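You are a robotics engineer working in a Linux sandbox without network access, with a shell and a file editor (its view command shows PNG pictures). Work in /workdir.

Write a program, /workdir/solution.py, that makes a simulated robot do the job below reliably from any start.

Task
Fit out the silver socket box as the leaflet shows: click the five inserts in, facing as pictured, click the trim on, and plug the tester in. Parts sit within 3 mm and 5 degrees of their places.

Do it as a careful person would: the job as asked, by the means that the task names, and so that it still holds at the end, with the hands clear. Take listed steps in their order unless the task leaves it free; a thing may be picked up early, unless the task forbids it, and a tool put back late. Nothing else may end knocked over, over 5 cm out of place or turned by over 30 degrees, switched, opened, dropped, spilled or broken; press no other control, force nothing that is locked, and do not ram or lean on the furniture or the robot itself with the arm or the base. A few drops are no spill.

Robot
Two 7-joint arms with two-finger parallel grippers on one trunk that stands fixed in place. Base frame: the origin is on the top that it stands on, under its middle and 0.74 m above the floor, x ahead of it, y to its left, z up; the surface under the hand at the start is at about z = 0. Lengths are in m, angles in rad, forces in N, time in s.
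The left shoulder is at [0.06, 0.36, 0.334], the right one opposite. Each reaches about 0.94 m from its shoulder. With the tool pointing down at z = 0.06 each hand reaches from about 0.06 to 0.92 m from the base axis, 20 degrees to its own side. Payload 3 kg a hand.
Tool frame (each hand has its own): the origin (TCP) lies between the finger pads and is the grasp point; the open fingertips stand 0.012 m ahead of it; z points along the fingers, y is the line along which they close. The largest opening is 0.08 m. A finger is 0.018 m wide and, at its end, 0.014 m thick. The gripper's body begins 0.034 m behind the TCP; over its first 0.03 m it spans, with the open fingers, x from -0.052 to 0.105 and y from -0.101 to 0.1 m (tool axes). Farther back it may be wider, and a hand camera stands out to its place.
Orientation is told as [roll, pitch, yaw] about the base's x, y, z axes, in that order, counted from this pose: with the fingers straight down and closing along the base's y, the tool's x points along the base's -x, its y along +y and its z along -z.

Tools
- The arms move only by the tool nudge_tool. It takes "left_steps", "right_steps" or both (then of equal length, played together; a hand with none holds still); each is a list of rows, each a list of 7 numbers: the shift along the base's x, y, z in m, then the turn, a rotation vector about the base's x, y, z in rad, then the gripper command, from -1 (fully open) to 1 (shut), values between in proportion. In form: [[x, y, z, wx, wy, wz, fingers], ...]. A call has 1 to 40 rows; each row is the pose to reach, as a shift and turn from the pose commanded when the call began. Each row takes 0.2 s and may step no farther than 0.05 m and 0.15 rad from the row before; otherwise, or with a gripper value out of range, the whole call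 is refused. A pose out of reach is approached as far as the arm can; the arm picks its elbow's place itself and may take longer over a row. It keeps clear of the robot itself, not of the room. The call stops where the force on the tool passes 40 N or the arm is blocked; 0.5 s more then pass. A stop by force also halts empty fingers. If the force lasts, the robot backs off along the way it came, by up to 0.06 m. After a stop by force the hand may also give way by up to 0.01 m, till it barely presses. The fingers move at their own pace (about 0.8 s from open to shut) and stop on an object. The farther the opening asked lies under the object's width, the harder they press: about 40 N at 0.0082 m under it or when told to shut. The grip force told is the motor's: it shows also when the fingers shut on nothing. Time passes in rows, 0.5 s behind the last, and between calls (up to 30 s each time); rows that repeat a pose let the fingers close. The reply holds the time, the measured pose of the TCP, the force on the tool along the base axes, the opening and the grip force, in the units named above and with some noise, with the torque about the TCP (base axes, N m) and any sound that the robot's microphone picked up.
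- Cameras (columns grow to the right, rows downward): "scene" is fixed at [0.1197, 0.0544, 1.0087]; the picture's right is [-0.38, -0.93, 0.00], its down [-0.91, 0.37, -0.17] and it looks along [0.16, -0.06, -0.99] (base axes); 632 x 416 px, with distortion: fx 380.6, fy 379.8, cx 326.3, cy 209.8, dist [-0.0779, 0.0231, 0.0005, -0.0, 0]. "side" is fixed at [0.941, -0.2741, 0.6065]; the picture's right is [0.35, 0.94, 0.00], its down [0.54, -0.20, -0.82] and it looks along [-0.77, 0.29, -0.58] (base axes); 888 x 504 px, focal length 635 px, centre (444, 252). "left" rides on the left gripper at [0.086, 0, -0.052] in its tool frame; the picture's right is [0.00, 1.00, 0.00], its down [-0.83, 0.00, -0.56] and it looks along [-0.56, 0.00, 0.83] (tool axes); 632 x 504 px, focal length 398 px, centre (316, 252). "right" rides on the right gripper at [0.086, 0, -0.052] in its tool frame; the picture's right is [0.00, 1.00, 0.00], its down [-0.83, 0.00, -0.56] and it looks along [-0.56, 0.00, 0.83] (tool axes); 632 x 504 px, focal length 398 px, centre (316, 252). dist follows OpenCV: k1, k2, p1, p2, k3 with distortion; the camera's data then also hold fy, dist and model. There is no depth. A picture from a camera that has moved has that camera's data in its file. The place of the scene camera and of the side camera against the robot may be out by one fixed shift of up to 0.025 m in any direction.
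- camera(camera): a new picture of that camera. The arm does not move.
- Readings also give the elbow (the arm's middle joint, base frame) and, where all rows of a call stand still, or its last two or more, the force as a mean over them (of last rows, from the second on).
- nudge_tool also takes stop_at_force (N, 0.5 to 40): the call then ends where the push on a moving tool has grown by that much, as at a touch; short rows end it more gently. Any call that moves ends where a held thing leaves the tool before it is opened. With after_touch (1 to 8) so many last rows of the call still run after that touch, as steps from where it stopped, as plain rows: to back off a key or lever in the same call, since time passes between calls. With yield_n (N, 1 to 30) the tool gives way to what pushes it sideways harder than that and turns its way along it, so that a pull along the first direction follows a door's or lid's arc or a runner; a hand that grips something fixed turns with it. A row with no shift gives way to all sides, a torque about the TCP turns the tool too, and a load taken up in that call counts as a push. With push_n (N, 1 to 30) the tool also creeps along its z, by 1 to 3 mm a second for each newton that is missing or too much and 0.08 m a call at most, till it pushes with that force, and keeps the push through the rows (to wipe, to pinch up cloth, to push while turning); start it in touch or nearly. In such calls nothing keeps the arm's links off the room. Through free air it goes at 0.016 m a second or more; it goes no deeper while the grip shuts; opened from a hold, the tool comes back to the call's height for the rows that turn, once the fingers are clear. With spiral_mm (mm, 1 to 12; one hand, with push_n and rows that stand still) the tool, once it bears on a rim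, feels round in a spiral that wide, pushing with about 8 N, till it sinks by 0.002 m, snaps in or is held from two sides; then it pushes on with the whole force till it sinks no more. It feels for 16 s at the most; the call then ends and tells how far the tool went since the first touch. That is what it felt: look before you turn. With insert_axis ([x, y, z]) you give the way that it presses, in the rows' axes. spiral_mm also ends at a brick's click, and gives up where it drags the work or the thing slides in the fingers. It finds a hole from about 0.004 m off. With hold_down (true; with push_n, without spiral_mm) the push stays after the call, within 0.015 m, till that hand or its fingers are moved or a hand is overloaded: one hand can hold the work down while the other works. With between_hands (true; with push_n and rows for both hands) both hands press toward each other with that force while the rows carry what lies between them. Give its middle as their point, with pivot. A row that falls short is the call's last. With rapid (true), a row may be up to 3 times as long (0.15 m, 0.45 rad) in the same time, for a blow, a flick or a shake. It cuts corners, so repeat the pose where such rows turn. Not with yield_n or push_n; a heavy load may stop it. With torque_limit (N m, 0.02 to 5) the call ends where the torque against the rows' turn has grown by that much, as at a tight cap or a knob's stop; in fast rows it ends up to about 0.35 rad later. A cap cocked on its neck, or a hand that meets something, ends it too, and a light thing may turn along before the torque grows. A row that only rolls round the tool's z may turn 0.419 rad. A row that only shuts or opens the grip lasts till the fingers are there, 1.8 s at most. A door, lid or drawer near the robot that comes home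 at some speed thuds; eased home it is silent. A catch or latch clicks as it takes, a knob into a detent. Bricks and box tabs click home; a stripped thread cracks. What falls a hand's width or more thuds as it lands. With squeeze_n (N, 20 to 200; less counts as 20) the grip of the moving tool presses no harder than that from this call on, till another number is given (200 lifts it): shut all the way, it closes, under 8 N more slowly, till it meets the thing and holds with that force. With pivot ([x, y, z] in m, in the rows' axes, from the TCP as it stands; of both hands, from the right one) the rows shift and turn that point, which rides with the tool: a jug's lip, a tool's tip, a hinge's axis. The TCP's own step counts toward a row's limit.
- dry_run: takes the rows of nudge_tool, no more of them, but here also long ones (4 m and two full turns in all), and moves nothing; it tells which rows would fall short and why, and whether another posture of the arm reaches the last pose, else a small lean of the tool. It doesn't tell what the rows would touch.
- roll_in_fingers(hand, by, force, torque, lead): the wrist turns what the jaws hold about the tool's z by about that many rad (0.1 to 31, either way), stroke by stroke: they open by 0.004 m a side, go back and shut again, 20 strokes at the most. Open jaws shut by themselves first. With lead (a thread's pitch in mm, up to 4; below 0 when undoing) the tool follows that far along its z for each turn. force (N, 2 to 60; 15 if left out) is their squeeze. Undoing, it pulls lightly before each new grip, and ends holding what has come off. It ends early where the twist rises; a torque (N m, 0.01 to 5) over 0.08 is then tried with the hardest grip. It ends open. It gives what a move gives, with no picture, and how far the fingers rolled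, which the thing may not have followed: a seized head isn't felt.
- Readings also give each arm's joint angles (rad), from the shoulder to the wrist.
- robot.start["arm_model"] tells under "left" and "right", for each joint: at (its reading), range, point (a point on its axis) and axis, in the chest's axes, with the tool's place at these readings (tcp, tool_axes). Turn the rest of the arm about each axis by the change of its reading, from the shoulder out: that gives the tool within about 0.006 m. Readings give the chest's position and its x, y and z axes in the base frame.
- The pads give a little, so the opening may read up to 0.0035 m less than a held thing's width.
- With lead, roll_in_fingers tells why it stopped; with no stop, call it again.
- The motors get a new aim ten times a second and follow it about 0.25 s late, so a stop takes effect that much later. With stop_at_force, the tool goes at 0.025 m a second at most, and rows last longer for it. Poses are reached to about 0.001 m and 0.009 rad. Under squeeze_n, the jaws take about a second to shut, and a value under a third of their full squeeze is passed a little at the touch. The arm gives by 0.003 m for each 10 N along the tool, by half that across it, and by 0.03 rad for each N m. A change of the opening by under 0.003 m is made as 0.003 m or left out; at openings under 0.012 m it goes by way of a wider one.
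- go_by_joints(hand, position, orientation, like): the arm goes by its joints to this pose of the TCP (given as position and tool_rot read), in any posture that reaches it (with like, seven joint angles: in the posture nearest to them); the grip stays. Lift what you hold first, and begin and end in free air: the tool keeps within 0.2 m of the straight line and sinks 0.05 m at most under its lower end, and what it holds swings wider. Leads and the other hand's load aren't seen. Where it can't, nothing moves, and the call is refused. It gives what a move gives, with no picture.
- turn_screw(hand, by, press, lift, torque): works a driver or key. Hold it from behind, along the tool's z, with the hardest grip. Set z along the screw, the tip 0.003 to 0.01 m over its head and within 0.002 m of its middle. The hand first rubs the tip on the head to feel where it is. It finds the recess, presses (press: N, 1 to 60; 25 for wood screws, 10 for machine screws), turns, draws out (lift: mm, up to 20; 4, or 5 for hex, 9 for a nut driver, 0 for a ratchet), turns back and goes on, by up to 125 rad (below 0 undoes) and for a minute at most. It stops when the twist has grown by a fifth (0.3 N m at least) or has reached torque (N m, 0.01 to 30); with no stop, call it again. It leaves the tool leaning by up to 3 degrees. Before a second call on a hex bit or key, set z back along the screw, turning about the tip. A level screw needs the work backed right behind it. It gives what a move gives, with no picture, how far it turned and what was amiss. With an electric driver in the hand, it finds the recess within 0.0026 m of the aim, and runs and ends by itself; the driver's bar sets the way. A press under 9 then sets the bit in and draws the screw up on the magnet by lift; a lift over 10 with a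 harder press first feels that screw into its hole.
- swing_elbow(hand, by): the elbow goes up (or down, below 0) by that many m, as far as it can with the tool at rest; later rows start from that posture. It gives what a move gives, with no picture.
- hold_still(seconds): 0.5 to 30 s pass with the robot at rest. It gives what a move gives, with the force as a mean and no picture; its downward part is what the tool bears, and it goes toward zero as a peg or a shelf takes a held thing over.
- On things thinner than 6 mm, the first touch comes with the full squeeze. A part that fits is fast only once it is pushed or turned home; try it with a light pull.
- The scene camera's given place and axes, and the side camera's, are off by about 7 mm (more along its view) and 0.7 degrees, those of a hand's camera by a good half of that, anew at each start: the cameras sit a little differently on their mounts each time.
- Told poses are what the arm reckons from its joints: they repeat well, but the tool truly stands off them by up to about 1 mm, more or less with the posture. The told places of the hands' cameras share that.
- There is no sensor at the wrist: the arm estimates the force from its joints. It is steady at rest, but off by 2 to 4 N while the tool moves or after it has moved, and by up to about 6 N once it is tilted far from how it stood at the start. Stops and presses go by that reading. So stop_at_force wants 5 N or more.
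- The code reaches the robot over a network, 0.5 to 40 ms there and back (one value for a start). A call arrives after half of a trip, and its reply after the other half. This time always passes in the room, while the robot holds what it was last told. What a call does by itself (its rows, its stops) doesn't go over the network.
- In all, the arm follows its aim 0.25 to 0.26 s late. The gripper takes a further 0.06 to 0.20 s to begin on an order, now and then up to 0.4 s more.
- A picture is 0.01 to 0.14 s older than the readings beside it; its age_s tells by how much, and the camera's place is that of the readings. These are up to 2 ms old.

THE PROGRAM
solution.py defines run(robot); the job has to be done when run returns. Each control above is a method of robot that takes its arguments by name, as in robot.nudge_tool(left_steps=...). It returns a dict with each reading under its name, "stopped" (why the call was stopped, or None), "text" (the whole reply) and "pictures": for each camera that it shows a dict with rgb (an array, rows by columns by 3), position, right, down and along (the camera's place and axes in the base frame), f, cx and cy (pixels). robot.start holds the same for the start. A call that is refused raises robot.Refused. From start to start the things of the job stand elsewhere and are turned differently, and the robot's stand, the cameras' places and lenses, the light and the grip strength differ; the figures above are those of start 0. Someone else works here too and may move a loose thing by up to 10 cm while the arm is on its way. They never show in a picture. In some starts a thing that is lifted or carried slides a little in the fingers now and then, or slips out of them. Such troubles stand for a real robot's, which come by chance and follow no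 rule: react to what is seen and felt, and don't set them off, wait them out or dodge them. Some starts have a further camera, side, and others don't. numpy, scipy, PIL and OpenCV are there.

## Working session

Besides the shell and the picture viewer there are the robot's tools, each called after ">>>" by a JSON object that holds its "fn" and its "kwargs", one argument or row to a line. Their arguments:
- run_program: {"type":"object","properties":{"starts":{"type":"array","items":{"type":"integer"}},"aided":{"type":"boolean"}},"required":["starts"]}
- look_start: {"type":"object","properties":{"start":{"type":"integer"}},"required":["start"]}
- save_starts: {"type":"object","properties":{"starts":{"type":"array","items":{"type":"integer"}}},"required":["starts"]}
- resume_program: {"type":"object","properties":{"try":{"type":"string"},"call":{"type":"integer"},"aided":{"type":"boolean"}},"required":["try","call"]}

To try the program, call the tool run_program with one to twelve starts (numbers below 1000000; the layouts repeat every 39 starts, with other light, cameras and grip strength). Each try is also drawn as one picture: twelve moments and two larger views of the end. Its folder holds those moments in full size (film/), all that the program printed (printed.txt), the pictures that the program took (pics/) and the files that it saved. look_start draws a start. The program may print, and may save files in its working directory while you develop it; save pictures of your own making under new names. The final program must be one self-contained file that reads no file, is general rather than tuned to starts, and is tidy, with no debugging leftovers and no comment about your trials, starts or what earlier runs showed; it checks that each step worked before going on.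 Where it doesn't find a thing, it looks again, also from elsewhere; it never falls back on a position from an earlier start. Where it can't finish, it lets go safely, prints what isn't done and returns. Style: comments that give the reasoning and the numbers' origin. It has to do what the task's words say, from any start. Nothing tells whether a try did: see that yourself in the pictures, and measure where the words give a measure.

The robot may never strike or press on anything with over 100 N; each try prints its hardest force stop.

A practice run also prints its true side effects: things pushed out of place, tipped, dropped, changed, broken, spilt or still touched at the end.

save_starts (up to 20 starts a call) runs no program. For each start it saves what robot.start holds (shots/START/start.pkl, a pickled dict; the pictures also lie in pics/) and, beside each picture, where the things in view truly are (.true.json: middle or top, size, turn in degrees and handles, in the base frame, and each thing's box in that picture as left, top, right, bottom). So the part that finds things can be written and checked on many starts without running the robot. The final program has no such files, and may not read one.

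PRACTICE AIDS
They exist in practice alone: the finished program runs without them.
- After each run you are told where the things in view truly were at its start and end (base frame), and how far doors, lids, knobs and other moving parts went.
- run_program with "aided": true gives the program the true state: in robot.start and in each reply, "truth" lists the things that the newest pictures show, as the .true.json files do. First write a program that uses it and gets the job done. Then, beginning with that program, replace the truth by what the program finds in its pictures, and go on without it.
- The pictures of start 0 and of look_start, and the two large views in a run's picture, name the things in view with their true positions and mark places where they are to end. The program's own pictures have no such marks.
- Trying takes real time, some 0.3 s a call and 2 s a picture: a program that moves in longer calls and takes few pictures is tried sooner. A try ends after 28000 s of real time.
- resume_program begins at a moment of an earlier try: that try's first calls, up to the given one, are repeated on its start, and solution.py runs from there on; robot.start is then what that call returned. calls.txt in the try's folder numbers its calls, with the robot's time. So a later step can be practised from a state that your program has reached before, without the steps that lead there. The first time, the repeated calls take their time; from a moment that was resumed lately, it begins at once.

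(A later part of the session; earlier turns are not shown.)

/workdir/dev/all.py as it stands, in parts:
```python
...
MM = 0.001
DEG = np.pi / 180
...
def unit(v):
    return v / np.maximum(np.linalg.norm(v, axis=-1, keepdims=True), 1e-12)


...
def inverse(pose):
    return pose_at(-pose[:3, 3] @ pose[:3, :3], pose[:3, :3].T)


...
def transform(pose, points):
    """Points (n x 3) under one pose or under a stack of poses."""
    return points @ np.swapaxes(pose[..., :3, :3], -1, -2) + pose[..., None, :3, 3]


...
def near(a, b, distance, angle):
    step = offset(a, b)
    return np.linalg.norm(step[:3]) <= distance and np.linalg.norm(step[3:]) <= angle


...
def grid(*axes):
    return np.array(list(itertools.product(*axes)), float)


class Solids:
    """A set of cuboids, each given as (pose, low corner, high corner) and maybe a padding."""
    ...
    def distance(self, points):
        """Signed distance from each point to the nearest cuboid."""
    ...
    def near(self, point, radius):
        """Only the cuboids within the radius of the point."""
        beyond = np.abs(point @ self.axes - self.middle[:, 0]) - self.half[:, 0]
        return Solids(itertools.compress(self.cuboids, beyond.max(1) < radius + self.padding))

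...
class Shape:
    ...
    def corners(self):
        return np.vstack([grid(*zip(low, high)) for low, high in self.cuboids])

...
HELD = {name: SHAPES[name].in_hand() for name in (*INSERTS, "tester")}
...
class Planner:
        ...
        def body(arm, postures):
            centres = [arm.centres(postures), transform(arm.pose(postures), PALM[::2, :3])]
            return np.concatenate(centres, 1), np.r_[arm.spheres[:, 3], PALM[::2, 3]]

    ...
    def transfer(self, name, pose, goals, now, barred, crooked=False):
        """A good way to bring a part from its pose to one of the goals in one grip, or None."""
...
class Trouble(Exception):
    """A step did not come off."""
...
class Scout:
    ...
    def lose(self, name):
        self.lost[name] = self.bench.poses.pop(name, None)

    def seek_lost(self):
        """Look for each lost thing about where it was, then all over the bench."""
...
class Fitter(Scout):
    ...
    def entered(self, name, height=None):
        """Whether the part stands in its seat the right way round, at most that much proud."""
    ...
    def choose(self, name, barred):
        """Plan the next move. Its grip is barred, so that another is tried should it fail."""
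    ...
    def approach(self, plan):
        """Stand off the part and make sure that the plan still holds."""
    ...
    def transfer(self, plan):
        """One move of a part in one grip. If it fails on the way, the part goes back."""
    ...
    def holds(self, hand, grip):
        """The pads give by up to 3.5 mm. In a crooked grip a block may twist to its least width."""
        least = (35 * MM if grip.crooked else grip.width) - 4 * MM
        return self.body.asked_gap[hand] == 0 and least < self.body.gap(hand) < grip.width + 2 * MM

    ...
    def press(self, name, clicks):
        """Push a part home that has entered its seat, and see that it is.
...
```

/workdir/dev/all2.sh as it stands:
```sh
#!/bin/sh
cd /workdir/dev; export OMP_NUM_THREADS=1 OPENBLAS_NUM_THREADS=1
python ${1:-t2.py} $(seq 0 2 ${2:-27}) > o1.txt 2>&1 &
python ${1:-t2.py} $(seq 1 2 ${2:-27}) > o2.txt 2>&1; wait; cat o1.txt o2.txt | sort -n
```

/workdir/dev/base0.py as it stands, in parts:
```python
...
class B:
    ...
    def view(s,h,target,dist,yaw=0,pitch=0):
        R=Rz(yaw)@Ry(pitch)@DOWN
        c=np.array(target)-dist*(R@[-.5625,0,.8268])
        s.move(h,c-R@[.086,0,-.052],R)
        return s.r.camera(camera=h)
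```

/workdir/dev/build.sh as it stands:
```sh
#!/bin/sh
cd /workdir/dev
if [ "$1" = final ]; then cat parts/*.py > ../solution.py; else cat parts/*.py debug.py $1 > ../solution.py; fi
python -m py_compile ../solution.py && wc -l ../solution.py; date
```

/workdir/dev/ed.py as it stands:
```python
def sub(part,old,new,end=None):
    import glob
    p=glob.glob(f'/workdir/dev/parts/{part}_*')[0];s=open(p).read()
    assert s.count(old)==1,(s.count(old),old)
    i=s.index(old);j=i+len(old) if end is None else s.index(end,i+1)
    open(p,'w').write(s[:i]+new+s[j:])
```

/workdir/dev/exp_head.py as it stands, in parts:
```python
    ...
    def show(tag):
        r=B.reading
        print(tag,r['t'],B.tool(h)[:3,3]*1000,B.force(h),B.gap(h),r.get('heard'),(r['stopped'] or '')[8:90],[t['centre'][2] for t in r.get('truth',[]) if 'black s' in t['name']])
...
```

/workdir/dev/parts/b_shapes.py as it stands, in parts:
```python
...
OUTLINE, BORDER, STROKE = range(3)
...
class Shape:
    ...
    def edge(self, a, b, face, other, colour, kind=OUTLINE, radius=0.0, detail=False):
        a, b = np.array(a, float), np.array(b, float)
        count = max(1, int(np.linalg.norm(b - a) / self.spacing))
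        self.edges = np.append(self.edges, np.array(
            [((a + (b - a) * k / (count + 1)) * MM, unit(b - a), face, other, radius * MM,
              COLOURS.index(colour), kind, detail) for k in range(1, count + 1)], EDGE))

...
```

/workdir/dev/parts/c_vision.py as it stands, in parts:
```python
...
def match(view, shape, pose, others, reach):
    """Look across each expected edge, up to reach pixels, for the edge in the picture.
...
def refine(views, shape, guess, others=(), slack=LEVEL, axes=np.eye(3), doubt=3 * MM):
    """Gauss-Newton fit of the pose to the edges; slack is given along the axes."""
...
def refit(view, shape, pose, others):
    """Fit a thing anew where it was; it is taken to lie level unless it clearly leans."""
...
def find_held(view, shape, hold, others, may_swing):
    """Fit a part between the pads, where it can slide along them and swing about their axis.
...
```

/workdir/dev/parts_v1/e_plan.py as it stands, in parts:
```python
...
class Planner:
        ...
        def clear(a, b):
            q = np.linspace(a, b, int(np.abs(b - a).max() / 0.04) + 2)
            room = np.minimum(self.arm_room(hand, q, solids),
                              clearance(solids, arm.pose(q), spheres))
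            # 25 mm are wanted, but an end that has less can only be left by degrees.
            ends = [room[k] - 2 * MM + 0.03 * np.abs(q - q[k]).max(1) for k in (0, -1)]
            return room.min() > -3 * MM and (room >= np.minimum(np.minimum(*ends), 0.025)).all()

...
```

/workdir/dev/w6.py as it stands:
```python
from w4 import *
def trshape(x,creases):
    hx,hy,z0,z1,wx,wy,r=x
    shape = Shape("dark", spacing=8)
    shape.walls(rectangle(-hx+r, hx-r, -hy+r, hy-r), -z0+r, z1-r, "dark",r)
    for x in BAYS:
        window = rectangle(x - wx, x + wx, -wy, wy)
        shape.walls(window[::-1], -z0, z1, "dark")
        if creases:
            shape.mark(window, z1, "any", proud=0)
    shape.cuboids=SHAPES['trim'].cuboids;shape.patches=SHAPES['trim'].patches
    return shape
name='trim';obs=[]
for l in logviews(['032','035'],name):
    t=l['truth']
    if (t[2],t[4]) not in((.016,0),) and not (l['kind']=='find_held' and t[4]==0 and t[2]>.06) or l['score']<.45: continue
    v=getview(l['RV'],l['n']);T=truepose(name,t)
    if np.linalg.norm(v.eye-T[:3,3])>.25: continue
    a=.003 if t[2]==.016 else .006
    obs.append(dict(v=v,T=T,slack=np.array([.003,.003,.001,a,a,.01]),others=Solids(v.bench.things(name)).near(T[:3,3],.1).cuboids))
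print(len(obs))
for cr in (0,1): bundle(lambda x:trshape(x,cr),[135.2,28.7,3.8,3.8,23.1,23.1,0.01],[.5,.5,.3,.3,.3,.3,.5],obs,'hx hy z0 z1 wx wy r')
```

```bash
cd /workdir/dev; cp parts/b_shapes.py /tmp/b0.py; python - <<E
from ed import sub
sub('c','''    weight = np.sqrt(found.trust) / (1 + (found.miss / (0.5 * reach)) ** 2)
''','''    weight = np.sqrt(found.trust) / (1 + (found.miss / (0.5 * reach)) ** 2)
    # A wide search would take one side of a pin, or the glint on it, for the other side.
    weight[found.edges["detail"] & (found.edges["kind"] == OUTLINE)] *= reach < 2.1
''')
sub('b','''radius=4)
    for x in (-9.5, 9.5):''','''radius=4)
    for signs, k in itertools.product(grid(*[(-1, 1)] * 3), range(3)):
        corner, (face, a, b) = signs * (15.8, 13.8, 13.9) - 0.4 * Z, np.roll(np.diag(signs), k, 0)
        shape.edge(corner + a - b, corner - a + b, face, unit(a + b), "yellow", radius=4)
    for x in (-9.5, 9.5):''')
E
python w10.py; cp parts/c_vision.py /tmp/c1.py; python - <<E
from ed import sub
sub('c','''    pick = np.arange(len(edges)), (peaks * np.exp(-1.5 * (steps / reach) ** 2)).argmax(1)
''','''    # The glint down the middle of a pin must not outbid its faint outline.
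    bids = np.minimum(peaks, np.where(edges["detail"] & (edges["kind"] == OUTLINE), 0.05, 9)[:, None])
    pick = np.arange(len(edges)), (bids * np.exp(-1.5 * (steps / reach) ** 2)).argmax(1)
''')
E
python w10.py
```

```text
216 true score [0.6008 0.6973 0.8092] score [0.5892 0.6995 0.8055] tilt [0.8253 1.2356 5.0346] pos [0.8919 1.3029 1.988 ]
128 true score [0.6444 0.7348 0.8121] score [0.5592 0.7012 0.7772] tilt [0.6159 1.3285 3.9539] pos [0.8048 1.2685 2.3954]

216 true score [0.7033 0.8019 0.8435] score [0.662  0.7818 0.8447] tilt [0.8137 1.3741 5.0399] pos [0.887  1.3029 2.0363]
128 true score [0.7166 0.7998 0.8592] score [0.5663 0.7936 0.8318] tilt [0.6417 1.3298 4.1104] pos [0.8052 1.3073 2.395 ]
```

View /workdir/v/a.png

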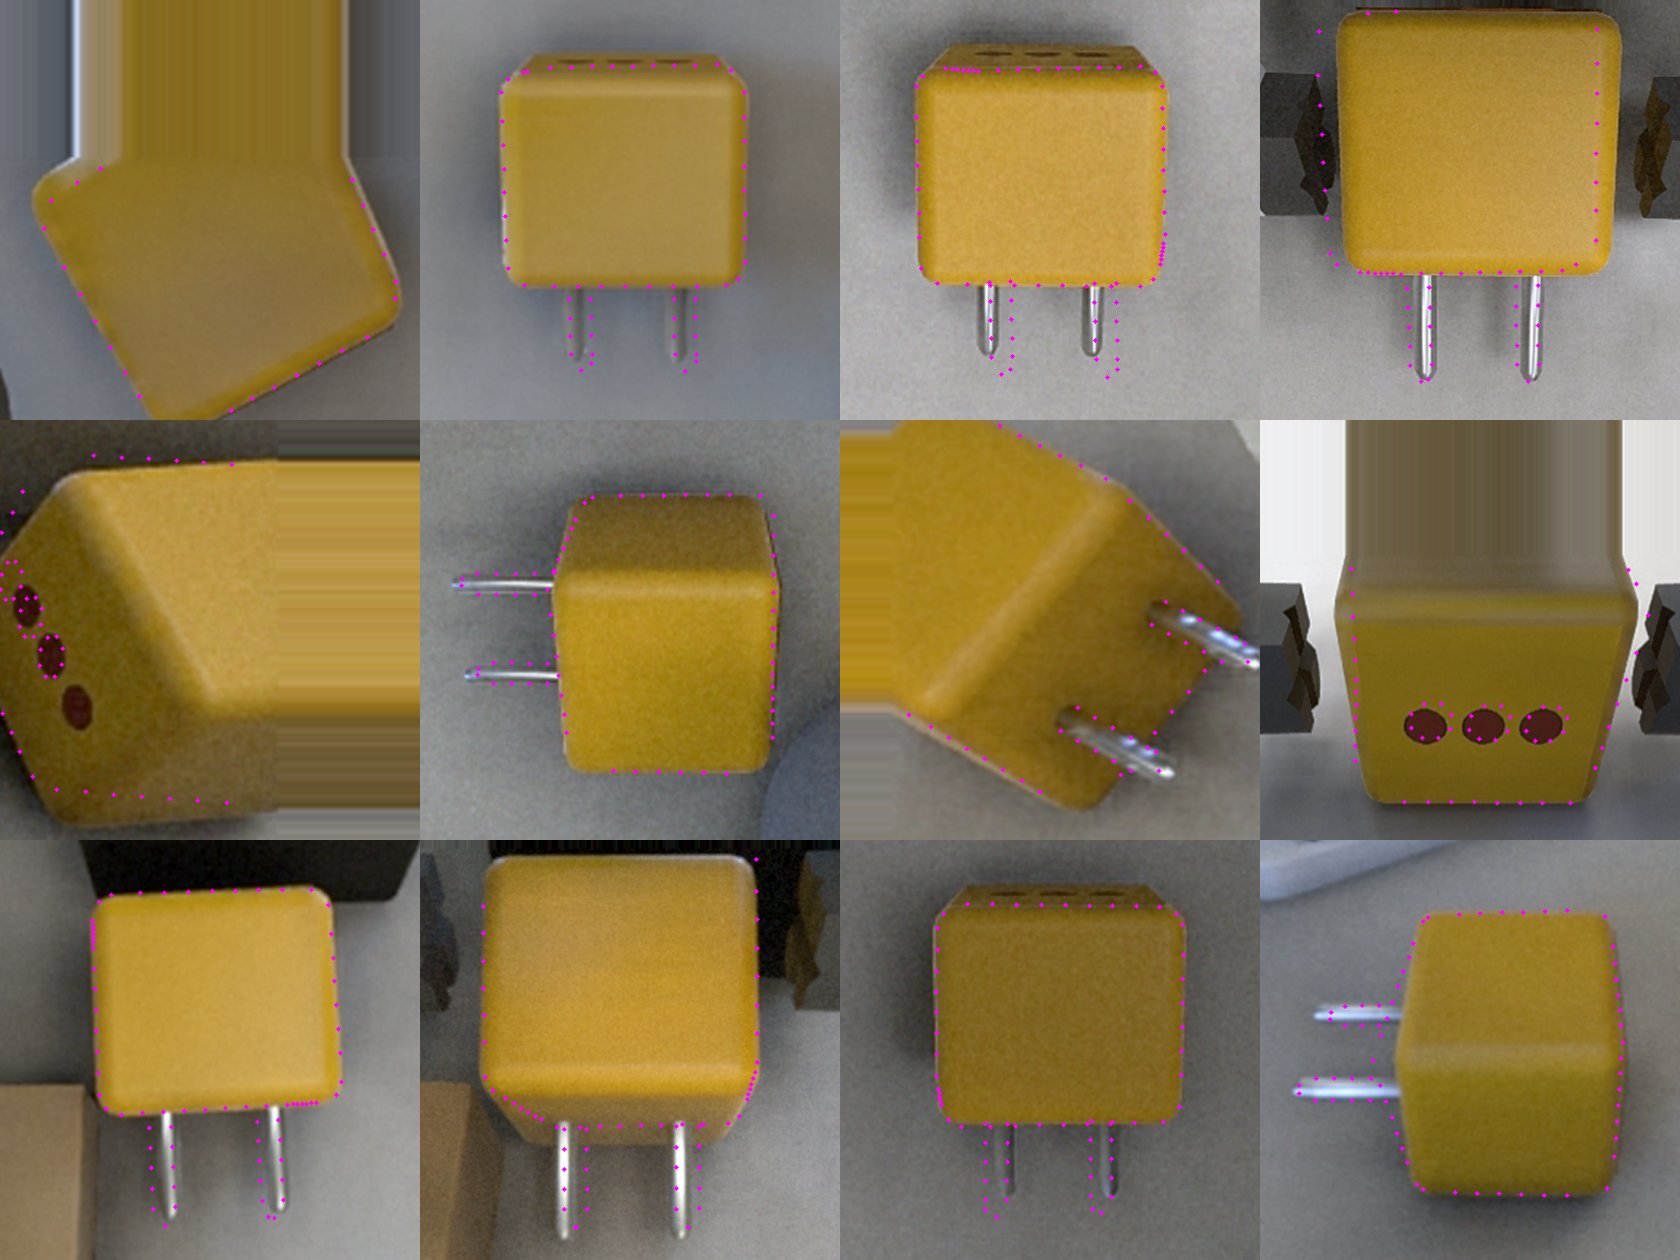

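```bash
cd /workdir/dev; cat > e.py <<'E'
from ed import sub
sub('c','''    weight[found.edges["detail"] & (found.edges["kind"] == OUTLINE)] *= reach < 2.1''','''    weight[on_pins(found.edges)] *= reach < 2.1''')
sub('c','''np.where(edges["detail"] & (edges["kind"] == OUTLINE), 0.05, 9)[:, None])''','''np.where(on_pins(edges), 0.05, np.inf)[:, None])''')
sub('c','''Match = namedtuple(''','''def on_pins(edges):
    return edges["detail"] & (edges["kind"] == OUTLINE)


Match = namedtuple(''')
sub('c','''def best_twin(views''','''def evidence(views, shape, fit, others):
    """A fit's agreement beyond chance, summed over the edges that the pictures show.

    No picture speaks against pins that would be hidden or would stick in another thing, so the
    score alone would favour such poses."""
    if fit.pose is None:
        return 0
    shown = sum(len(match(view, shape, fit.pose, others, 2).edges) for view in views)
    buried = np.mean(Solids(others).distance(transform(fit.pose, shape.corners())) < -4 * MM)
    return (fit.score - buried - 0.3) * shown


def best_twin(views''')
sub('c','''    fits = [fit] + [refine(views, shape, fit.pose @ change, others, slack) for change in changes]
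''','''    twins = [refine(views, shape, fit.pose @ change, others, slack) for change in changes]
    return max([fit, *twins], key=lambda f: evidence(views, shape, f, others) + 1.5 * (f is fit))


''',end='def find_resting')
sub('c','''    if abs(up[2] - 1) > 1 - np.cos(3 * DEG):''','''    if abs(up[2] - 1) > 1 - np.cos(10 * DEG):''')
sub('c','''            if height < 0:
                return flat
''','''            propped = Solids(others).distance(transform(fit.pose, shape.edges["point"])).min() < 8 * MM
            if height < 0 and up[2] > np.cos(3 * DEG) or not propped and flat.score > fit.score - 0.2:
                return flat
''')
sub('g','''                fit = refit(view, shape, other.pose, others) if other.score > fit.score + 0.05 else fit
''','''                if evidence([view], shape, other, others) > evidence([view], shape, fit, others) + 4:
                    fit = refit(view, shape, other.pose, others)
''')
E
python e.py; export OMP_NUM_THREADS=1; (python w7.py 032 035_start2 035_start5 > o1.txt & python w7.py 035_start1 035_start8 035_start9 > o2.txt; wait); cat o1.txt o2.txt; cat reg.py; sh all2.sh reg.py
```

```text
032_start12 | red insert | #37 0.03>0.03 sw0.0 e[ 15.4 -72.2   0. ] et0.1
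035_start5 | white insert | #93 0.83>0.81 sw-0.0 e[ 0.3 -0.4 -0.3] et0.1 | #96 0.84>0.85 sw-1.5 e[-0.8 -0.9  0.7] et1.3 | #98 0.78>0.78 sw-0.0 e[ 0.3 -1.3 -0.1] et1.9
035_start5 | tester | #252 0.79>0.81 sw0.0 e[ 0.2 -0.7  1.5] et-0.0 | #255 0.83>0.84 sw1.4 e[ 0.5 -0.4  3.1] et-1.8
212 [0.0588 0.2801]
035_start11 | tester | #228 0.64>0.51 sw0.0 e[-0.2 -2.1 -0.1] et-3.8 | #232 0.67>0.55 sw0.0 e[ 0.4 -0.2 -1.1] et-2.9 | #234 0.69>0.53 sw0.0 e[ 0.6 -1.  -0.7] et-2.9
035_start12 | red insert | #37 0.91>0.91 sw-0.0 e[ 0.   0.2 -0.1] et0.1 | #40 0.84>0.86 sw3.2 e[-0.3 -0.3 -0.5] et-0.4 | #42 0.89>0.93 sw-0.0 e[-0.2  0.1 -0.4] et0.4
035_start12 | tester | #257 0.53>0.77 sw-0.0 e[ 0.  -0.8  0.1] et-0.0 | #260 0.76>0.69 sw0.0 e[0.6 0.9 0.3] et2.1
035_start9 | green insert | #160 0.84>0.93 sw-0.0 e[ 0.2  0.  -0.1] et0.1 | #163 0.85>0.95 sw3.2 e[-0.2  0.3 -0.4] et-0.7 | #165 0.85>0.95 sw-0.0 e[-0.  -0.5 -0.5] et0.3
035_start9 | tester | #226 0.00>0.00 sw-0.0 e[-80.   32.2  -0.2] et-0.0
183 [0.0327 0.3055]
from lib import *
import os
D={}
for d in sorted(glob.glob('../runs/*/views.pkl')):
    d=d.split('/')[2]
    if int(d[:3])>=19 and 'find black insert' in open(f'../runs/{d}/log.txt').read(): D[int(d.split('start')[1])]=d
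for s in map(int,sys.argv[1:]):
    if s not in D: continue
    RV=runviews(D[s]);ks=sorted(RV);T=truth(s)
    late={RV[k][1][1]:RV[k][1][4] for k in ks};V=[getview(RV,k,s) for k in ks[:4]]
    for v in V: v.camera.mount=late[v.hand]
    b=getview(RV,ks[-1],s).bench;b.poses={'box':b.poses['box']};b.rest=None;w=''
    for name in ("trim", "stand", "tester", *sorted(INSERTS, key=lambda n: "black" in n)):
        fits=[find(name, view, b.things(), False) for view in V];fit=best_of(fits);t=tpose(T,name)
        if fit.score>SURE: b.poses[name]=fit.pose
        bad=lambda f:t is not None and f.pose is not None and np.abs(err(name,f.pose,t)).max()>6
        w+=f' {name[:4]} {fit.score:.2f}'+('!!'+str(err(name,fit.pose,t)) if bad(fit) else '')+''.join(f'?{f.score:.2f}' for f in fits if f.score>.5 and bad(f))
    print(s,w,flush=True)
0  trim 0.96 stan 0.85 test 0.95 red  0.93 whit 0.25!![218.6 342.3   0.   -0.   -0.    9.2] blue 0.92 gree 0.97 blac 0.75!![ 6.1  0.  -0.   0.  -0.1  0.7]?0.75
2  trim 0.96 stan 0.87 test 0.83 red  0.96 whit 0.85 blue 0.81 gree 0.93 blac 0.84
3  trim 0.96 stan 0.84 test 0.91 red  0.95 whit 0.92 blue 0.86 gree 0.94 blac 0.91
4  trim 0.96 stan 0.80 test 0.81 red  0.92 whit 0.82 blue 0.87 gree 0.89 blac 0.91
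5  trim 0.97 stan 0.82 test 0.82 red  0.96 whit 0.80 blue 0.88 gree 0.86 blac 0.86
6  trim 0.97 stan 0.87 test 0.84 red  0.95 whit 0.85 blue 0.92 gree 0.91 blac 0.88
7  trim 0.98 stan 0.88 test 0.89 red  0.94 whit 0.83 blue 0.81 gree 0.91 blac 0.87
8  trim 0.98 stan 0.87 test 0.87 red  0.96 whit 0.71 blue 0.90 gree 0.88 blac 0.85?0.51
9  trim 0.97 stan 0.85 test 0.76 red  0.91 whit 0.82 blue 0.91 gree 0.91 blac 0.87
10  trim 0.96 stan 0.81 test 0.93 red  0.95 whit 0.86 blue 0.93 gree 0.89 blac 0.92
11  trim 0.96 stan 0.73 test 0.76!![  3.3  -3.3  -4.5 -13.   -0.6  -0.4]?0.62?0.76?0.58 red  0.95 whit 0.86 blue 0.88 gree 0.88 blac 0.83
12  trim 0.97 stan 0.89 test 0.80 red  0.96 whit 0.87 blue 0.83 gree 0.93 blac 0.87
13  trim 0.97 stan 0.84 test 0.79 red  0.93 whit 0.81 blue 0.92 gree 0.91 blac 0.92
14  trim 0.97 stan 0.87 test 0.89 red  0.95 whit 0.89 blue 0.89 gree 0.95 blac 0.88
15  trim 0.96 stan 0.83 test 0.80 red  0.92 whit 0.83 blue 0.90 gree 0.90 blac 0.92
16  trim 0.97 stan 0.89 test 0.87 red  0.96 whit 0.92 blue 0.90 gree 0.94 blac 0.90
18  trim 0.95 stan 0.89 test 0.91 red  0.93 whit 0.83 blue 0.89 gree 0.94 blac 0.83
21  trim 0.96 stan 0.81 test 0.75 red  0.94 whit 0.79 blue 0.84 gree 0.93 blac 0.88
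22  trim 0.97 stan 0.87 test 0.77 red  0.97 whit 0.85 blue 0.89 gree 0.94 blac 0.84
23  trim 0.98 stan 0.93 test 0.88 red  0.90 whit 0.89 blue 0.89 gree 0.94 blac 0.84
24  trim 0.95 stan 0.91 test 0.83 red  0.93 whit 0.82 blue 0.90 gree 0.93 blac 0.86
25  trim 0.96 stan 0.78 test 0.83 red  0.94 whit 0.80 blue 0.88 gree 0.80 blac 0.85
27  trim 0.94 stan 0.69 test 0.48!![  4.1   3.9 -16.8  49.6 -32.   -3.2] red  0.93 whit 0.89 blue 0.83 gree 0.95 blac 0.90
```

```bash
cd /workdir/dev; cat > e.py <<'E'
from ed import sub
sub('g','''        fit = find_held(view, HELD[name], grip.hold, others, self.holds(hand, grip))
''','''        leans = np.abs((view.tool @ inverse(grip.hold))[2, :3]).max() < np.cos(3 * DEG)
        fit = find_held(view, HELD[name], grip.hold, others, leans or self.holds(hand, grip))
''')
sub('g','''            if not near(grip.hold, plan.grip.hold, 5 * MM, 4 * DEG):''','''            if not near(grip.hold, plan.grip.hold, 5 * MM, 8 * DEG):''')
sub('g','''        barred, clicks, misses = [], self.body.clicks, 0
''','''        barred, clicks, troubles = [], self.body.clicks, Counter()
        for _ in range(24):
            try:
                self.seek_lost()
                if name not in self.bench.poses:
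                    self.lose(name)
                    raise Trouble("it is nowhere to be seen")
                if self.entered(name):
                    self.press(name, clicks)
                    self.fitted.append(name)
                    return
                self.transfer(self.approach(self.choose(name, barred)))
                barred.clear()
            except Trouble as trouble:
                print(f"{name}: {trouble}")
                troubles[str(trouble)] += 1
                if troubles[str(trouble)] > 6:
                    break
        raise Trouble(f"the {name} could not be fitted")

''',end='    def entered')
sub('a','from collections import namedtuple','from collections import Counter, namedtuple')
E
python e.py; sh build.sh
```

```text
2125 ../solution.py
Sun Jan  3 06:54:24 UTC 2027
```

>>> {"fn": "run_program", "kwargs": {
  "starts": [0,1,2,3,4,6,7,13,14,17,19,20],
  "aided": true
}}

```text
start 0: the program ran to its end; ended at 719 s after 340 calls; force stops 0; side effects: none; picture: runs/036_start0/film.png
truly, at the start (base frame, m): red breaker insert middle [0.469, -0.241, 0.019], turned 168.0 degrees; white socket insert middle [0.182, -0.081, 0.019], turned -116.0 degrees; black socket insert middle [0.294, -0.332, 0.019], turned 103.0 degrees; blue charger insert middle [0.397, 0.262, 0.019], turned -123.0 degrees; green network insert middle [0.236, 0.214, 0.019], turned -163.0 degrees; black trim frame middle [0.399, -0.055, 0.016], turned -93.0 degrees; yellow socket tester middle [0.187, 0.076, 0.018], turned 76.0 degrees; socket box leaflet middle [0.631, 0.033, 0.133], turned -104.0 degrees; tester stand middle [0.245, -0.245, 0.013], turned -90.0 degrees; trim rest middle [0.399, -0.055, 0.006], turned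 -93.0 degrees
truly, at the end (base frame, m): red breaker insert middle [0.3, 0.079, 0.031], turned -90.0 degrees; white socket insert middle [0.3, 0.027, 0.031], turned 90.0 degrees; black socket insert middle [0.3, -0.025, 0.031], turned 90.0 degrees; blue charger insert middle [0.3, -0.077, 0.031], turned -90.0 degrees; green network insert middle [0.3, -0.129, 0.031], turned -90.0 degrees; black trim frame middle [0.3, -0.025, 0.046], turned -90.0 degrees; yellow socket tester middle [0.3, 0.027, 0.059], turned -90.0 degrees
white insert: it left the fingers
white insert: things do not lie as they did
white insert: it cannot be made out between the fingers
All parts are fitted.

start 1: the program ran to its end; ended at 492 s after 245 calls; force stops 0; side effects: none; picture: runs/036_start1/film.png
truly, at the start (base frame, m): red breaker insert middle [0.217, 0.018, 0.019], turned -131.0 degrees; white socket insert middle [0.494, 0.037, 0.019], turned 27.0 degrees; black socket insert middle [0.131, -0.037, 0.019], turned 167.0 degrees; blue charger insert middle [0.397, 0.332, 0.019], turned 81.0 degrees; green network insert middle [0.216, 0.254, 0.019], turned -141.0 degrees; black trim frame middle [0.398, 0.101, 0.016], turned -98.0 degrees; yellow socket tester middle [0.421, -0.231, 0.018], turned 12.0 degrees; socket box leaflet middle [0.654, 0.149, 0.133], turned -89.0 degrees; trim rest middle [0.398, 0.101, 0.006], turned -98.0 degrees
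truly, at the end (base frame, m): red breaker insert middle [0.3, 0.179, 0.031], turned -90.0 degrees; white socket insert middle [0.3, 0.127, 0.031], turned 90.0 degrees; black socket insert middle [0.3, 0.075, 0.031], turned 90.0 degrees; blue charger insert middle [0.3, 0.023, 0.031], turned -90.0 degrees; green network insert middle [0.3, -0.029, 0.031], turned -90.0 degrees; black trim frame middle [0.3, 0.075, 0.046], turned -90.0 degrees; yellow socket tester middle [0.3, 0.127, 0.059], turned -90.0 degrees
All parts are fitted.

start 2: the program ran to its end; ended at 478 s after 258 calls; force stops 0; side effects: none; picture: runs/036_start2/film.png
truly, at the start (base frame, m): red breaker insert middle [0.306, -0.323, 0.019], turned 23.0 degrees; white socket insert middle [0.408, 0.28, 0.019], turned 74.0 degrees; black socket insert middle [0.111, -0.002, 0.019], turned -132.0 degrees; blue charger insert middle [0.194, 0.009, 0.019], turned -4.0 degrees; green network insert middle [0.226, 0.243, 0.019], turned -17.0 degrees; black trim frame middle [0.379, -0.007, 0.016], turned -89.0 degrees; yellow socket tester middle [0.322, -0.198, 0.018], turned -122.0 degrees; socket box leaflet middle [0.601, -0.079, 0.133], turned -95.0 degrees; trim rest middle [0.379, -0.007, 0.006], turned -89.0 degrees
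truly, at the end (base frame, m): red breaker insert middle [0.25, 0.129, 0.031], turned -90.0 degrees; white socket insert middle [0.25, 0.077, 0.031], turned 90.0 degrees; black socket insert middle [0.25, 0.025, 0.031], turned -90.0 degrees; blue charger insert middle [0.25, -0.027, 0.031], turned -90.0 degrees; green network insert middle [0.25, -0.079, 0.031], turned -90.0 degrees; black trim frame middle [0.25, 0.025, 0.046], turned -90.0 degrees; yellow socket tester middle [0.25, 0.077, 0.059], turned -90.0 degrees
tester: things do not lie as they did
All parts are fitted.

start 3: the program ran to its end; ended at 496 s after 261 calls; force stops 0; side effects: none; picture: runs/036_start3/film.png
truly, at the start (base frame, m): red breaker insert middle [0.167, -0.181, 0.019], turned -122.0 degrees; white socket insert middle [0.275, 0.291, 0.019], turned -7.0 degrees; black socket insert middle [0.044, -0.188, 0.019], turned -103.0 degrees; blue charger insert middle [0.199, 0.037, 0.019], turned -119.0 degrees; green network insert middle [0.472, 0.181, 0.019], turned 120.0 degrees; black trim frame middle [0.389, 0.026, 0.016], turned -88.0 degrees; yellow socket tester middle [0.491, -0.031, 0.018], turned -38.0 degrees; socket box leaflet middle [0.65, 0.047, 0.133], turned -87.0 degrees; trim rest middle [0.389, 0.026, 0.006], turned -88.0 degrees; tester stand middle [0.245, -0.245, 0.013], turned -90.0 degrees
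truly, at the end (base frame, m): red breaker insert middle [0.3, 0.079, 0.031], turned -90.0 degrees; white socket insert middle [0.3, 0.027, 0.031], turned -90.0 degrees; black socket insert middle [0.3, -0.025, 0.031], turned -90.0 degrees; blue charger insert middle [0.3, -0.077, 0.031], turned -90.0 degrees; green network insert middle [0.3, -0.129, 0.031], turned -90.0 degrees; black trim frame middle [0.3, -0.025, 0.046], turned -90.0 degrees; yellow socket tester middle [0.3, 0.027, 0.059], turned -90.0 degrees
tester: things do not lie as they did
All parts are fitted.

start 4: the program ran to its end; ended at 540 s after 278 calls; force stops 0; side effects: none; picture: runs/036_start4/film.png
truly, at the start (base frame, m): red breaker insert middle [0.135, 0.1, 0.019], turned -150.0 degrees; white socket insert middle [0.143, 0.195, 0.019], turned 170.0 degrees; black socket insert middle [0.256, -0.27, 0.019], turned -165.0 degrees; blue charger insert middle [0.419, 0.32, 0.019], turned 44.0 degrees; green network insert middle [0.217, 0.052, 0.019], turned -154.0 degrees; black trim frame middle [0.425, 0.025, 0.016], turned -81.0 degrees; yellow socket tester middle [0.156, -0.139, 0.018], turned -24.0 degrees; socket box leaflet middle [0.595, 0.21, 0.133], turned -90.0 degrees; trim rest middle [0.425, 0.025, 0.006], turned -81.0 degrees; tester stand middle [0.245, -0.095, 0.013], turned -90.0 degrees
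truly, at the end (base frame, m): red breaker insert middle [0.3, 0.229, 0.031], turned -90.0 degrees; white socket insert middle [0.3, 0.177, 0.031], turned 90.0 degrees; black socket insert middle [0.3, 0.125, 0.031], turned 90.0 degrees; blue charger insert middle [0.3, 0.073, 0.031], turned -90.0 degrees; green network insert middle [0.3, 0.021, 0.031], turned -90.0 degrees; black trim frame middle [0.3, 0.125, 0.046], turned -90.0 degrees; yellow socket tester middle [0.3, 0.177, 0.059], turned -90.0 degrees; socket box leaflet middle [0.595, 0.21, 0.133], turned -90.0 degrees
All parts are fitted.

start 6: the program ran to its end; ended at 748 s after 374 calls; force stops 0; side effects: none; picture: runs/036_start6/film.png
truly, at the start (base frame, m): red breaker insert middle [0.255, -0.256, 0.019], turned -156.0 degrees; white socket insert middle [0.221, 0.242, 0.019], turned 159.0 degrees; black socket insert middle [0.102, -0.009, 0.019], turned -176.0 degrees; blue charger insert middle [0.116, 0.085, 0.019], turned 111.0 degrees; green network insert middle [0.432, 0.338, 0.019], turned 85.0 degrees; black trim frame middle [0.434, -0.04, 0.016], turned -92.0 degrees; yellow socket tester middle [0.138, -0.176, 0.018], turned -103.0 degrees; socket box leaflet middle [0.606, -0.004, 0.133], turned -96.0 degrees; trim rest middle [0.434, -0.04, 0.006], turned -92.0 degrees
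truly, at the end (base frame, m): red breaker insert middle [0.3, 0.079, 0.031], turned -90.0 degrees; white socket insert middle [0.3, 0.027, 0.031], turned 90.0 degrees; black socket insert middle [0.3, -0.025, 0.031], turned -90.0 degrees; blue charger insert middle [0.3, -0.077, 0.031], turned -90.0 degrees; green network insert middle [0.3, -0.129, 0.031], turned -90.0 degrees; black trim frame middle [0.3, -0.025, 0.046], turned -90.0 degrees; yellow socket tester middle [0.3, 0.027, 0.059], turned -90.0 degrees
white insert: it left the fingers
solution.py:2096: UserWarning: Gimbal lock detected. Setting third angle to zero since it is not possible to uniquely determine all angles.
  t=_time.process_time();r=old(*a,**k);_log(name,show(r,*a),'(%.1fs)'%(_time.process_time()-t));return r
white insert: things do not lie as they did
white insert: things do not lie as they did
black insert: it cannot be made out between the fingers
black insert: it cannot be made out between the fingers
black insert: it cannot be made out between the fingers
black insert: it cannot be made out between the fingers
blue insert: it left the fingers
All parts are fitted.

start 7: the program ran to its end; ended at 493 s after 249 calls; force stops 0; side effects: none; picture: runs/036_start7/film.png
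truly, at the start (base frame, m): red breaker insert middle [0.373, -0.25, 0.019], turned -125.0 degrees; white socket insert middle [0.336, 0.351, 0.019], turned -59.0 degrees; black socket insert middle [0.155, -0.048, 0.019], turned -95.0 degrees; blue charger insert middle [0.25, 0.269, 0.019], turned -8.0 degrees; green network insert middle [0.224, 0.048, 0.019], turned 40.0 degrees; black trim frame middle [0.391, 0.009, 0.016], turned -96.0 degrees; yellow socket tester middle [0.21, -0.252, 0.018], turned 87.0 degrees; socket box leaflet middle [0.605, 0.075, 0.133], turned -80.0 degrees; trim rest middle [0.391, 0.009, 0.006], turned -96.0 degrees; keypad lock leaflet middle [0.95, -0.125, 0.133], turned 90.0 degrees
truly, at the end (base frame, m): red breaker insert middle [0.3, 0.179, 0.031], turned -90.0 degrees; white socket insert middle [0.3, 0.127, 0.031], turned -90.0 degrees; black socket insert middle [0.3, 0.075, 0.031], turned -90.0 degrees; blue charger insert middle [0.3, 0.023, 0.031], turned -90.0 degrees; green network insert middle [0.3, -0.029, 0.031], turned -90.0 degrees; black trim frame middle [0.3, 0.075, 0.046], turned -90.0 degrees; yellow socket tester middle [0.3, 0.127, 0.059], turned -90.0 degrees
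All parts are fitted.

start 13: the program ran to its end; ended at 570 s after 280 calls; force stops 0; side effects: none; picture: runs/036_start13/film.png
truly, at the start (base frame, m): red breaker insert middle [0.135, 0.016, 0.019], turned 114.0 degrees; white socket insert middle [0.194, 0.293, 0.019], turned -161.0 degrees; black socket insert middle [0.274, -0.128, 0.019], turned -82.0 degrees; blue charger insert middle [0.235, 0.393, 0.019], turned -152.0 degrees; green network insert middle [0.193, 0.204, 0.019], turned -176.0 degrees; black trim frame middle [0.341, 0.19, 0.016], turned -89.0 degrees; yellow socket tester middle [0.328, -0.039, 0.018], turned 147.0 degrees; socket box leaflet middle [0.633, 0.13, 0.133], turned -90.0 degrees; trim rest middle [0.341, 0.19, 0.006], turned -89.0 degrees; keypad lock leaflet middle [0.9, -0.075, 0.133], turned 90.0 degrees
truly, at the end (base frame, m): red breaker insert middle [0.25, 0.229, 0.031], turned -90.0 degrees; white socket insert middle [0.25, 0.177, 0.031], turned -90.0 degrees; black socket insert middle [0.25, 0.125, 0.031], turned -90.0 degrees; blue charger insert middle [0.25, 0.073, 0.031], turned -90.0 degrees; green network insert middle [0.25, 0.021, 0.031], turned -90.0 degrees; black trim frame middle [0.25, 0.125, 0.046], turned -90.0 degrees; yellow socket tester middle [0.25, 0.177, 0.059], turned -90.0 degrees
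black insert: no way to carry it
All parts are fitted.

start 14: the program ran to its end; ended at 524 s after 268 calls; force stops 0; side effects: none; picture: runs/036_start14/film.png
truly, at the start (base frame, m): red breaker insert middle [0.175, -0.064, 0.019], turned -123.0 degrees; white socket insert middle [0.398, 0.194, 0.019], turned 50.0 degrees; black socket insert middle [0.152, -0.201, 0.019], turned 31.0 degrees; blue charger insert middle [0.159, 0.237, 0.019], turned 94.0 degrees; green network insert middle [0.285, 0.188, 0.019], turned -103.0 degrees; black trim frame middle [0.376, -0.048, 0.016], turned -90.0 degrees; yellow socket tester middle [0.153, 0.054, 0.018], turned 73.0 degrees; socket box leaflet middle [0.624, -0.127, 0.133], turned -80.0 degrees; tester stand middle [0.245, -0.245, 0.013], turned -90.0 degrees; trim rest middle [0.376, -0.048, 0.006], turned -90.0 degrees
truly, at the end (base frame, m): red breaker insert middle [0.3, 0.079, 0.031], turned -90.0 degrees; white socket insert middle [0.3, 0.027, 0.031], turned 90.0 degrees; black socket insert middle [0.3, -0.025, 0.031], turned 90.0 degrees; blue charger insert middle [0.3, -0.077, 0.031], turned -90.0 degrees; green network insert middle [0.3, -0.129, 0.031], turned -90.0 degrees; black trim frame middle [0.3, -0.025, 0.046], turned -90.0 degrees; yellow socket tester middle [0.3, 0.027, 0.059], turned -90.0 degrees
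red insert: it cannot be made out between the fingers
All parts are fitted.

start 17: the program ran to its end; ended at 520 s after 271 calls; force stops 0; side effects: none; picture: runs/036_start17/film.png
truly, at the start (base frame, m): red breaker insert middle [0.234, -0.138, 0.019], turned 97.0 degrees; white socket insert middle [0.2, 0.147, 0.019], turned 178.0 degrees; black socket insert middle [0.44, -0.355, 0.019], turned -136.0 degrees; blue charger insert middle [0.267, 0.176, 0.019], turned -174.0 degrees; green network insert middle [0.424, 0.275, 0.019], turned -106.0 degrees; black trim frame middle [0.403, -0.108, 0.016], turned -100.0 degrees; yellow socket tester middle [0.194, 0.025, 0.018], turned 76.0 degrees; socket box leaflet middle [0.6, 0.004, 0.133], turned -91.0 degrees; tester stand middle [0.245, -0.245, 0.013], turned -90.0 degrees; trim rest middle [0.403, -0.108, 0.006], turned -100.0 degrees
truly, at the end (base frame, m): red breaker insert middle [0.3, 0.079, 0.031], turned -90.0 degrees; white socket insert middle [0.3, 0.027, 0.031], turned 90.0 degrees; black socket insert middle [0.3, -0.025, 0.031], turned -90.0 degrees; blue charger insert middle [0.3, -0.077, 0.031], turned -90.0 degrees; green network insert middle [0.3, -0.129, 0.031], turned -90.0 degrees; black trim frame middle [0.3, -0.025, 0.046], turned -90.0 degrees; yellow socket tester middle [0.3, 0.027, 0.059], turned -90.0 degrees
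All parts are fitted.

start 19: the program ran to its end; ended at 555 s after 284 calls; force stops 0; side effects: none; picture: runs/036_start19/film.png
truly, at the start (base frame, m): red breaker insert middle [0.235, -0.035, 0.019], turned -108.0 degrees; white socket insert middle [0.154, 0.102, 0.019], turned -56.0 degrees; black socket insert middle [0.216, -0.236, 0.019], turned 169.0 degrees; blue charger insert middle [0.204, 0.251, 0.019], turned -4.0 degrees; green network insert middle [0.281, 0.361, 0.019], turned 121.0 degrees; black trim frame middle [0.441, 0.104, 0.016], turned -84.0 degrees; yellow socket tester middle [0.134, -0.136, 0.018], turned -37.0 degrees; socket box leaflet middle [0.617, 0.116, 0.133], turned -91.0 degrees; trim rest middle [0.441, 0.104, 0.006], turned -84.0 degrees; keypad lock leaflet middle [0.95, -0.125, 0.133], turned 90.0 degrees
truly, at the end (base frame, m): red breaker insert middle [0.3, 0.179, 0.031], turned -90.0 degrees; white socket insert middle [0.3, 0.127, 0.031], turned -90.0 degrees; black socket insert middle [0.3, 0.075, 0.031], turned 90.0 degrees; blue charger insert middle [0.3, 0.023, 0.031], turned -90.0 degrees; green network insert middle [0.3, -0.029, 0.031], turned -90.0 degrees; black trim frame middle [0.3, 0.075, 0.046], turned -90.0 degrees; yellow socket tester middle [0.3, 0.127, 0.059], turned -90.0 degrees
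green insert: it cannot be made out between the fingers
All parts are fitted.

start 20: the program ran to its end; ended at 495 s after 253 calls; force stops 0; side effects: none; picture: runs/036_start20/film.png
truly, at the start (base frame, m): red breaker insert middle [0.111, -0.195, 0.019], turned 121.0 degrees; white socket insert middle [0.079, 0.121, 0.019], turned 135.0 degrees; black socket insert middle [0.332, -0.269, 0.019], turned -82.0 degrees; blue charger insert middle [0.248, 0.142, 0.019], turned -70.0 degrees; green network insert middle [0.302, 0.214, 0.019], turned -98.0 degrees; black trim frame middle [0.399, 0.01, 0.016], turned -81.0 degrees; yellow socket tester middle [0.261, -0.46, 0.018], turned 167.0 degrees; socket box leaflet middle [0.569, 0.057, 0.133], turned -88.0 degrees; trim rest middle [0.399, 0.01, 0.006], turned -81.0 degrees; tester stand middle [0.245, -0.245, 0.013], turned -90.0 degrees
truly, at the end (base frame, m): red breaker insert middle [0.3, 0.079, 0.031], turned -90.0 degrees; white socket insert middle [0.3, 0.027, 0.031], turned 90.0 degrees; black socket insert middle [0.3, -0.025, 0.031], turned -90.0 degrees; blue charger insert middle [0.3, -0.077, 0.031], turned -90.0 degrees; green network insert middle [0.3, -0.129, 0.031], turned -90.0 degrees; black trim frame middle [0.3, -0.025, 0.046], turned -90.0 degrees; yellow socket tester middle [0.3, 0.027, 0.059], turned -90.0 degrees
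All parts are fitted.
```

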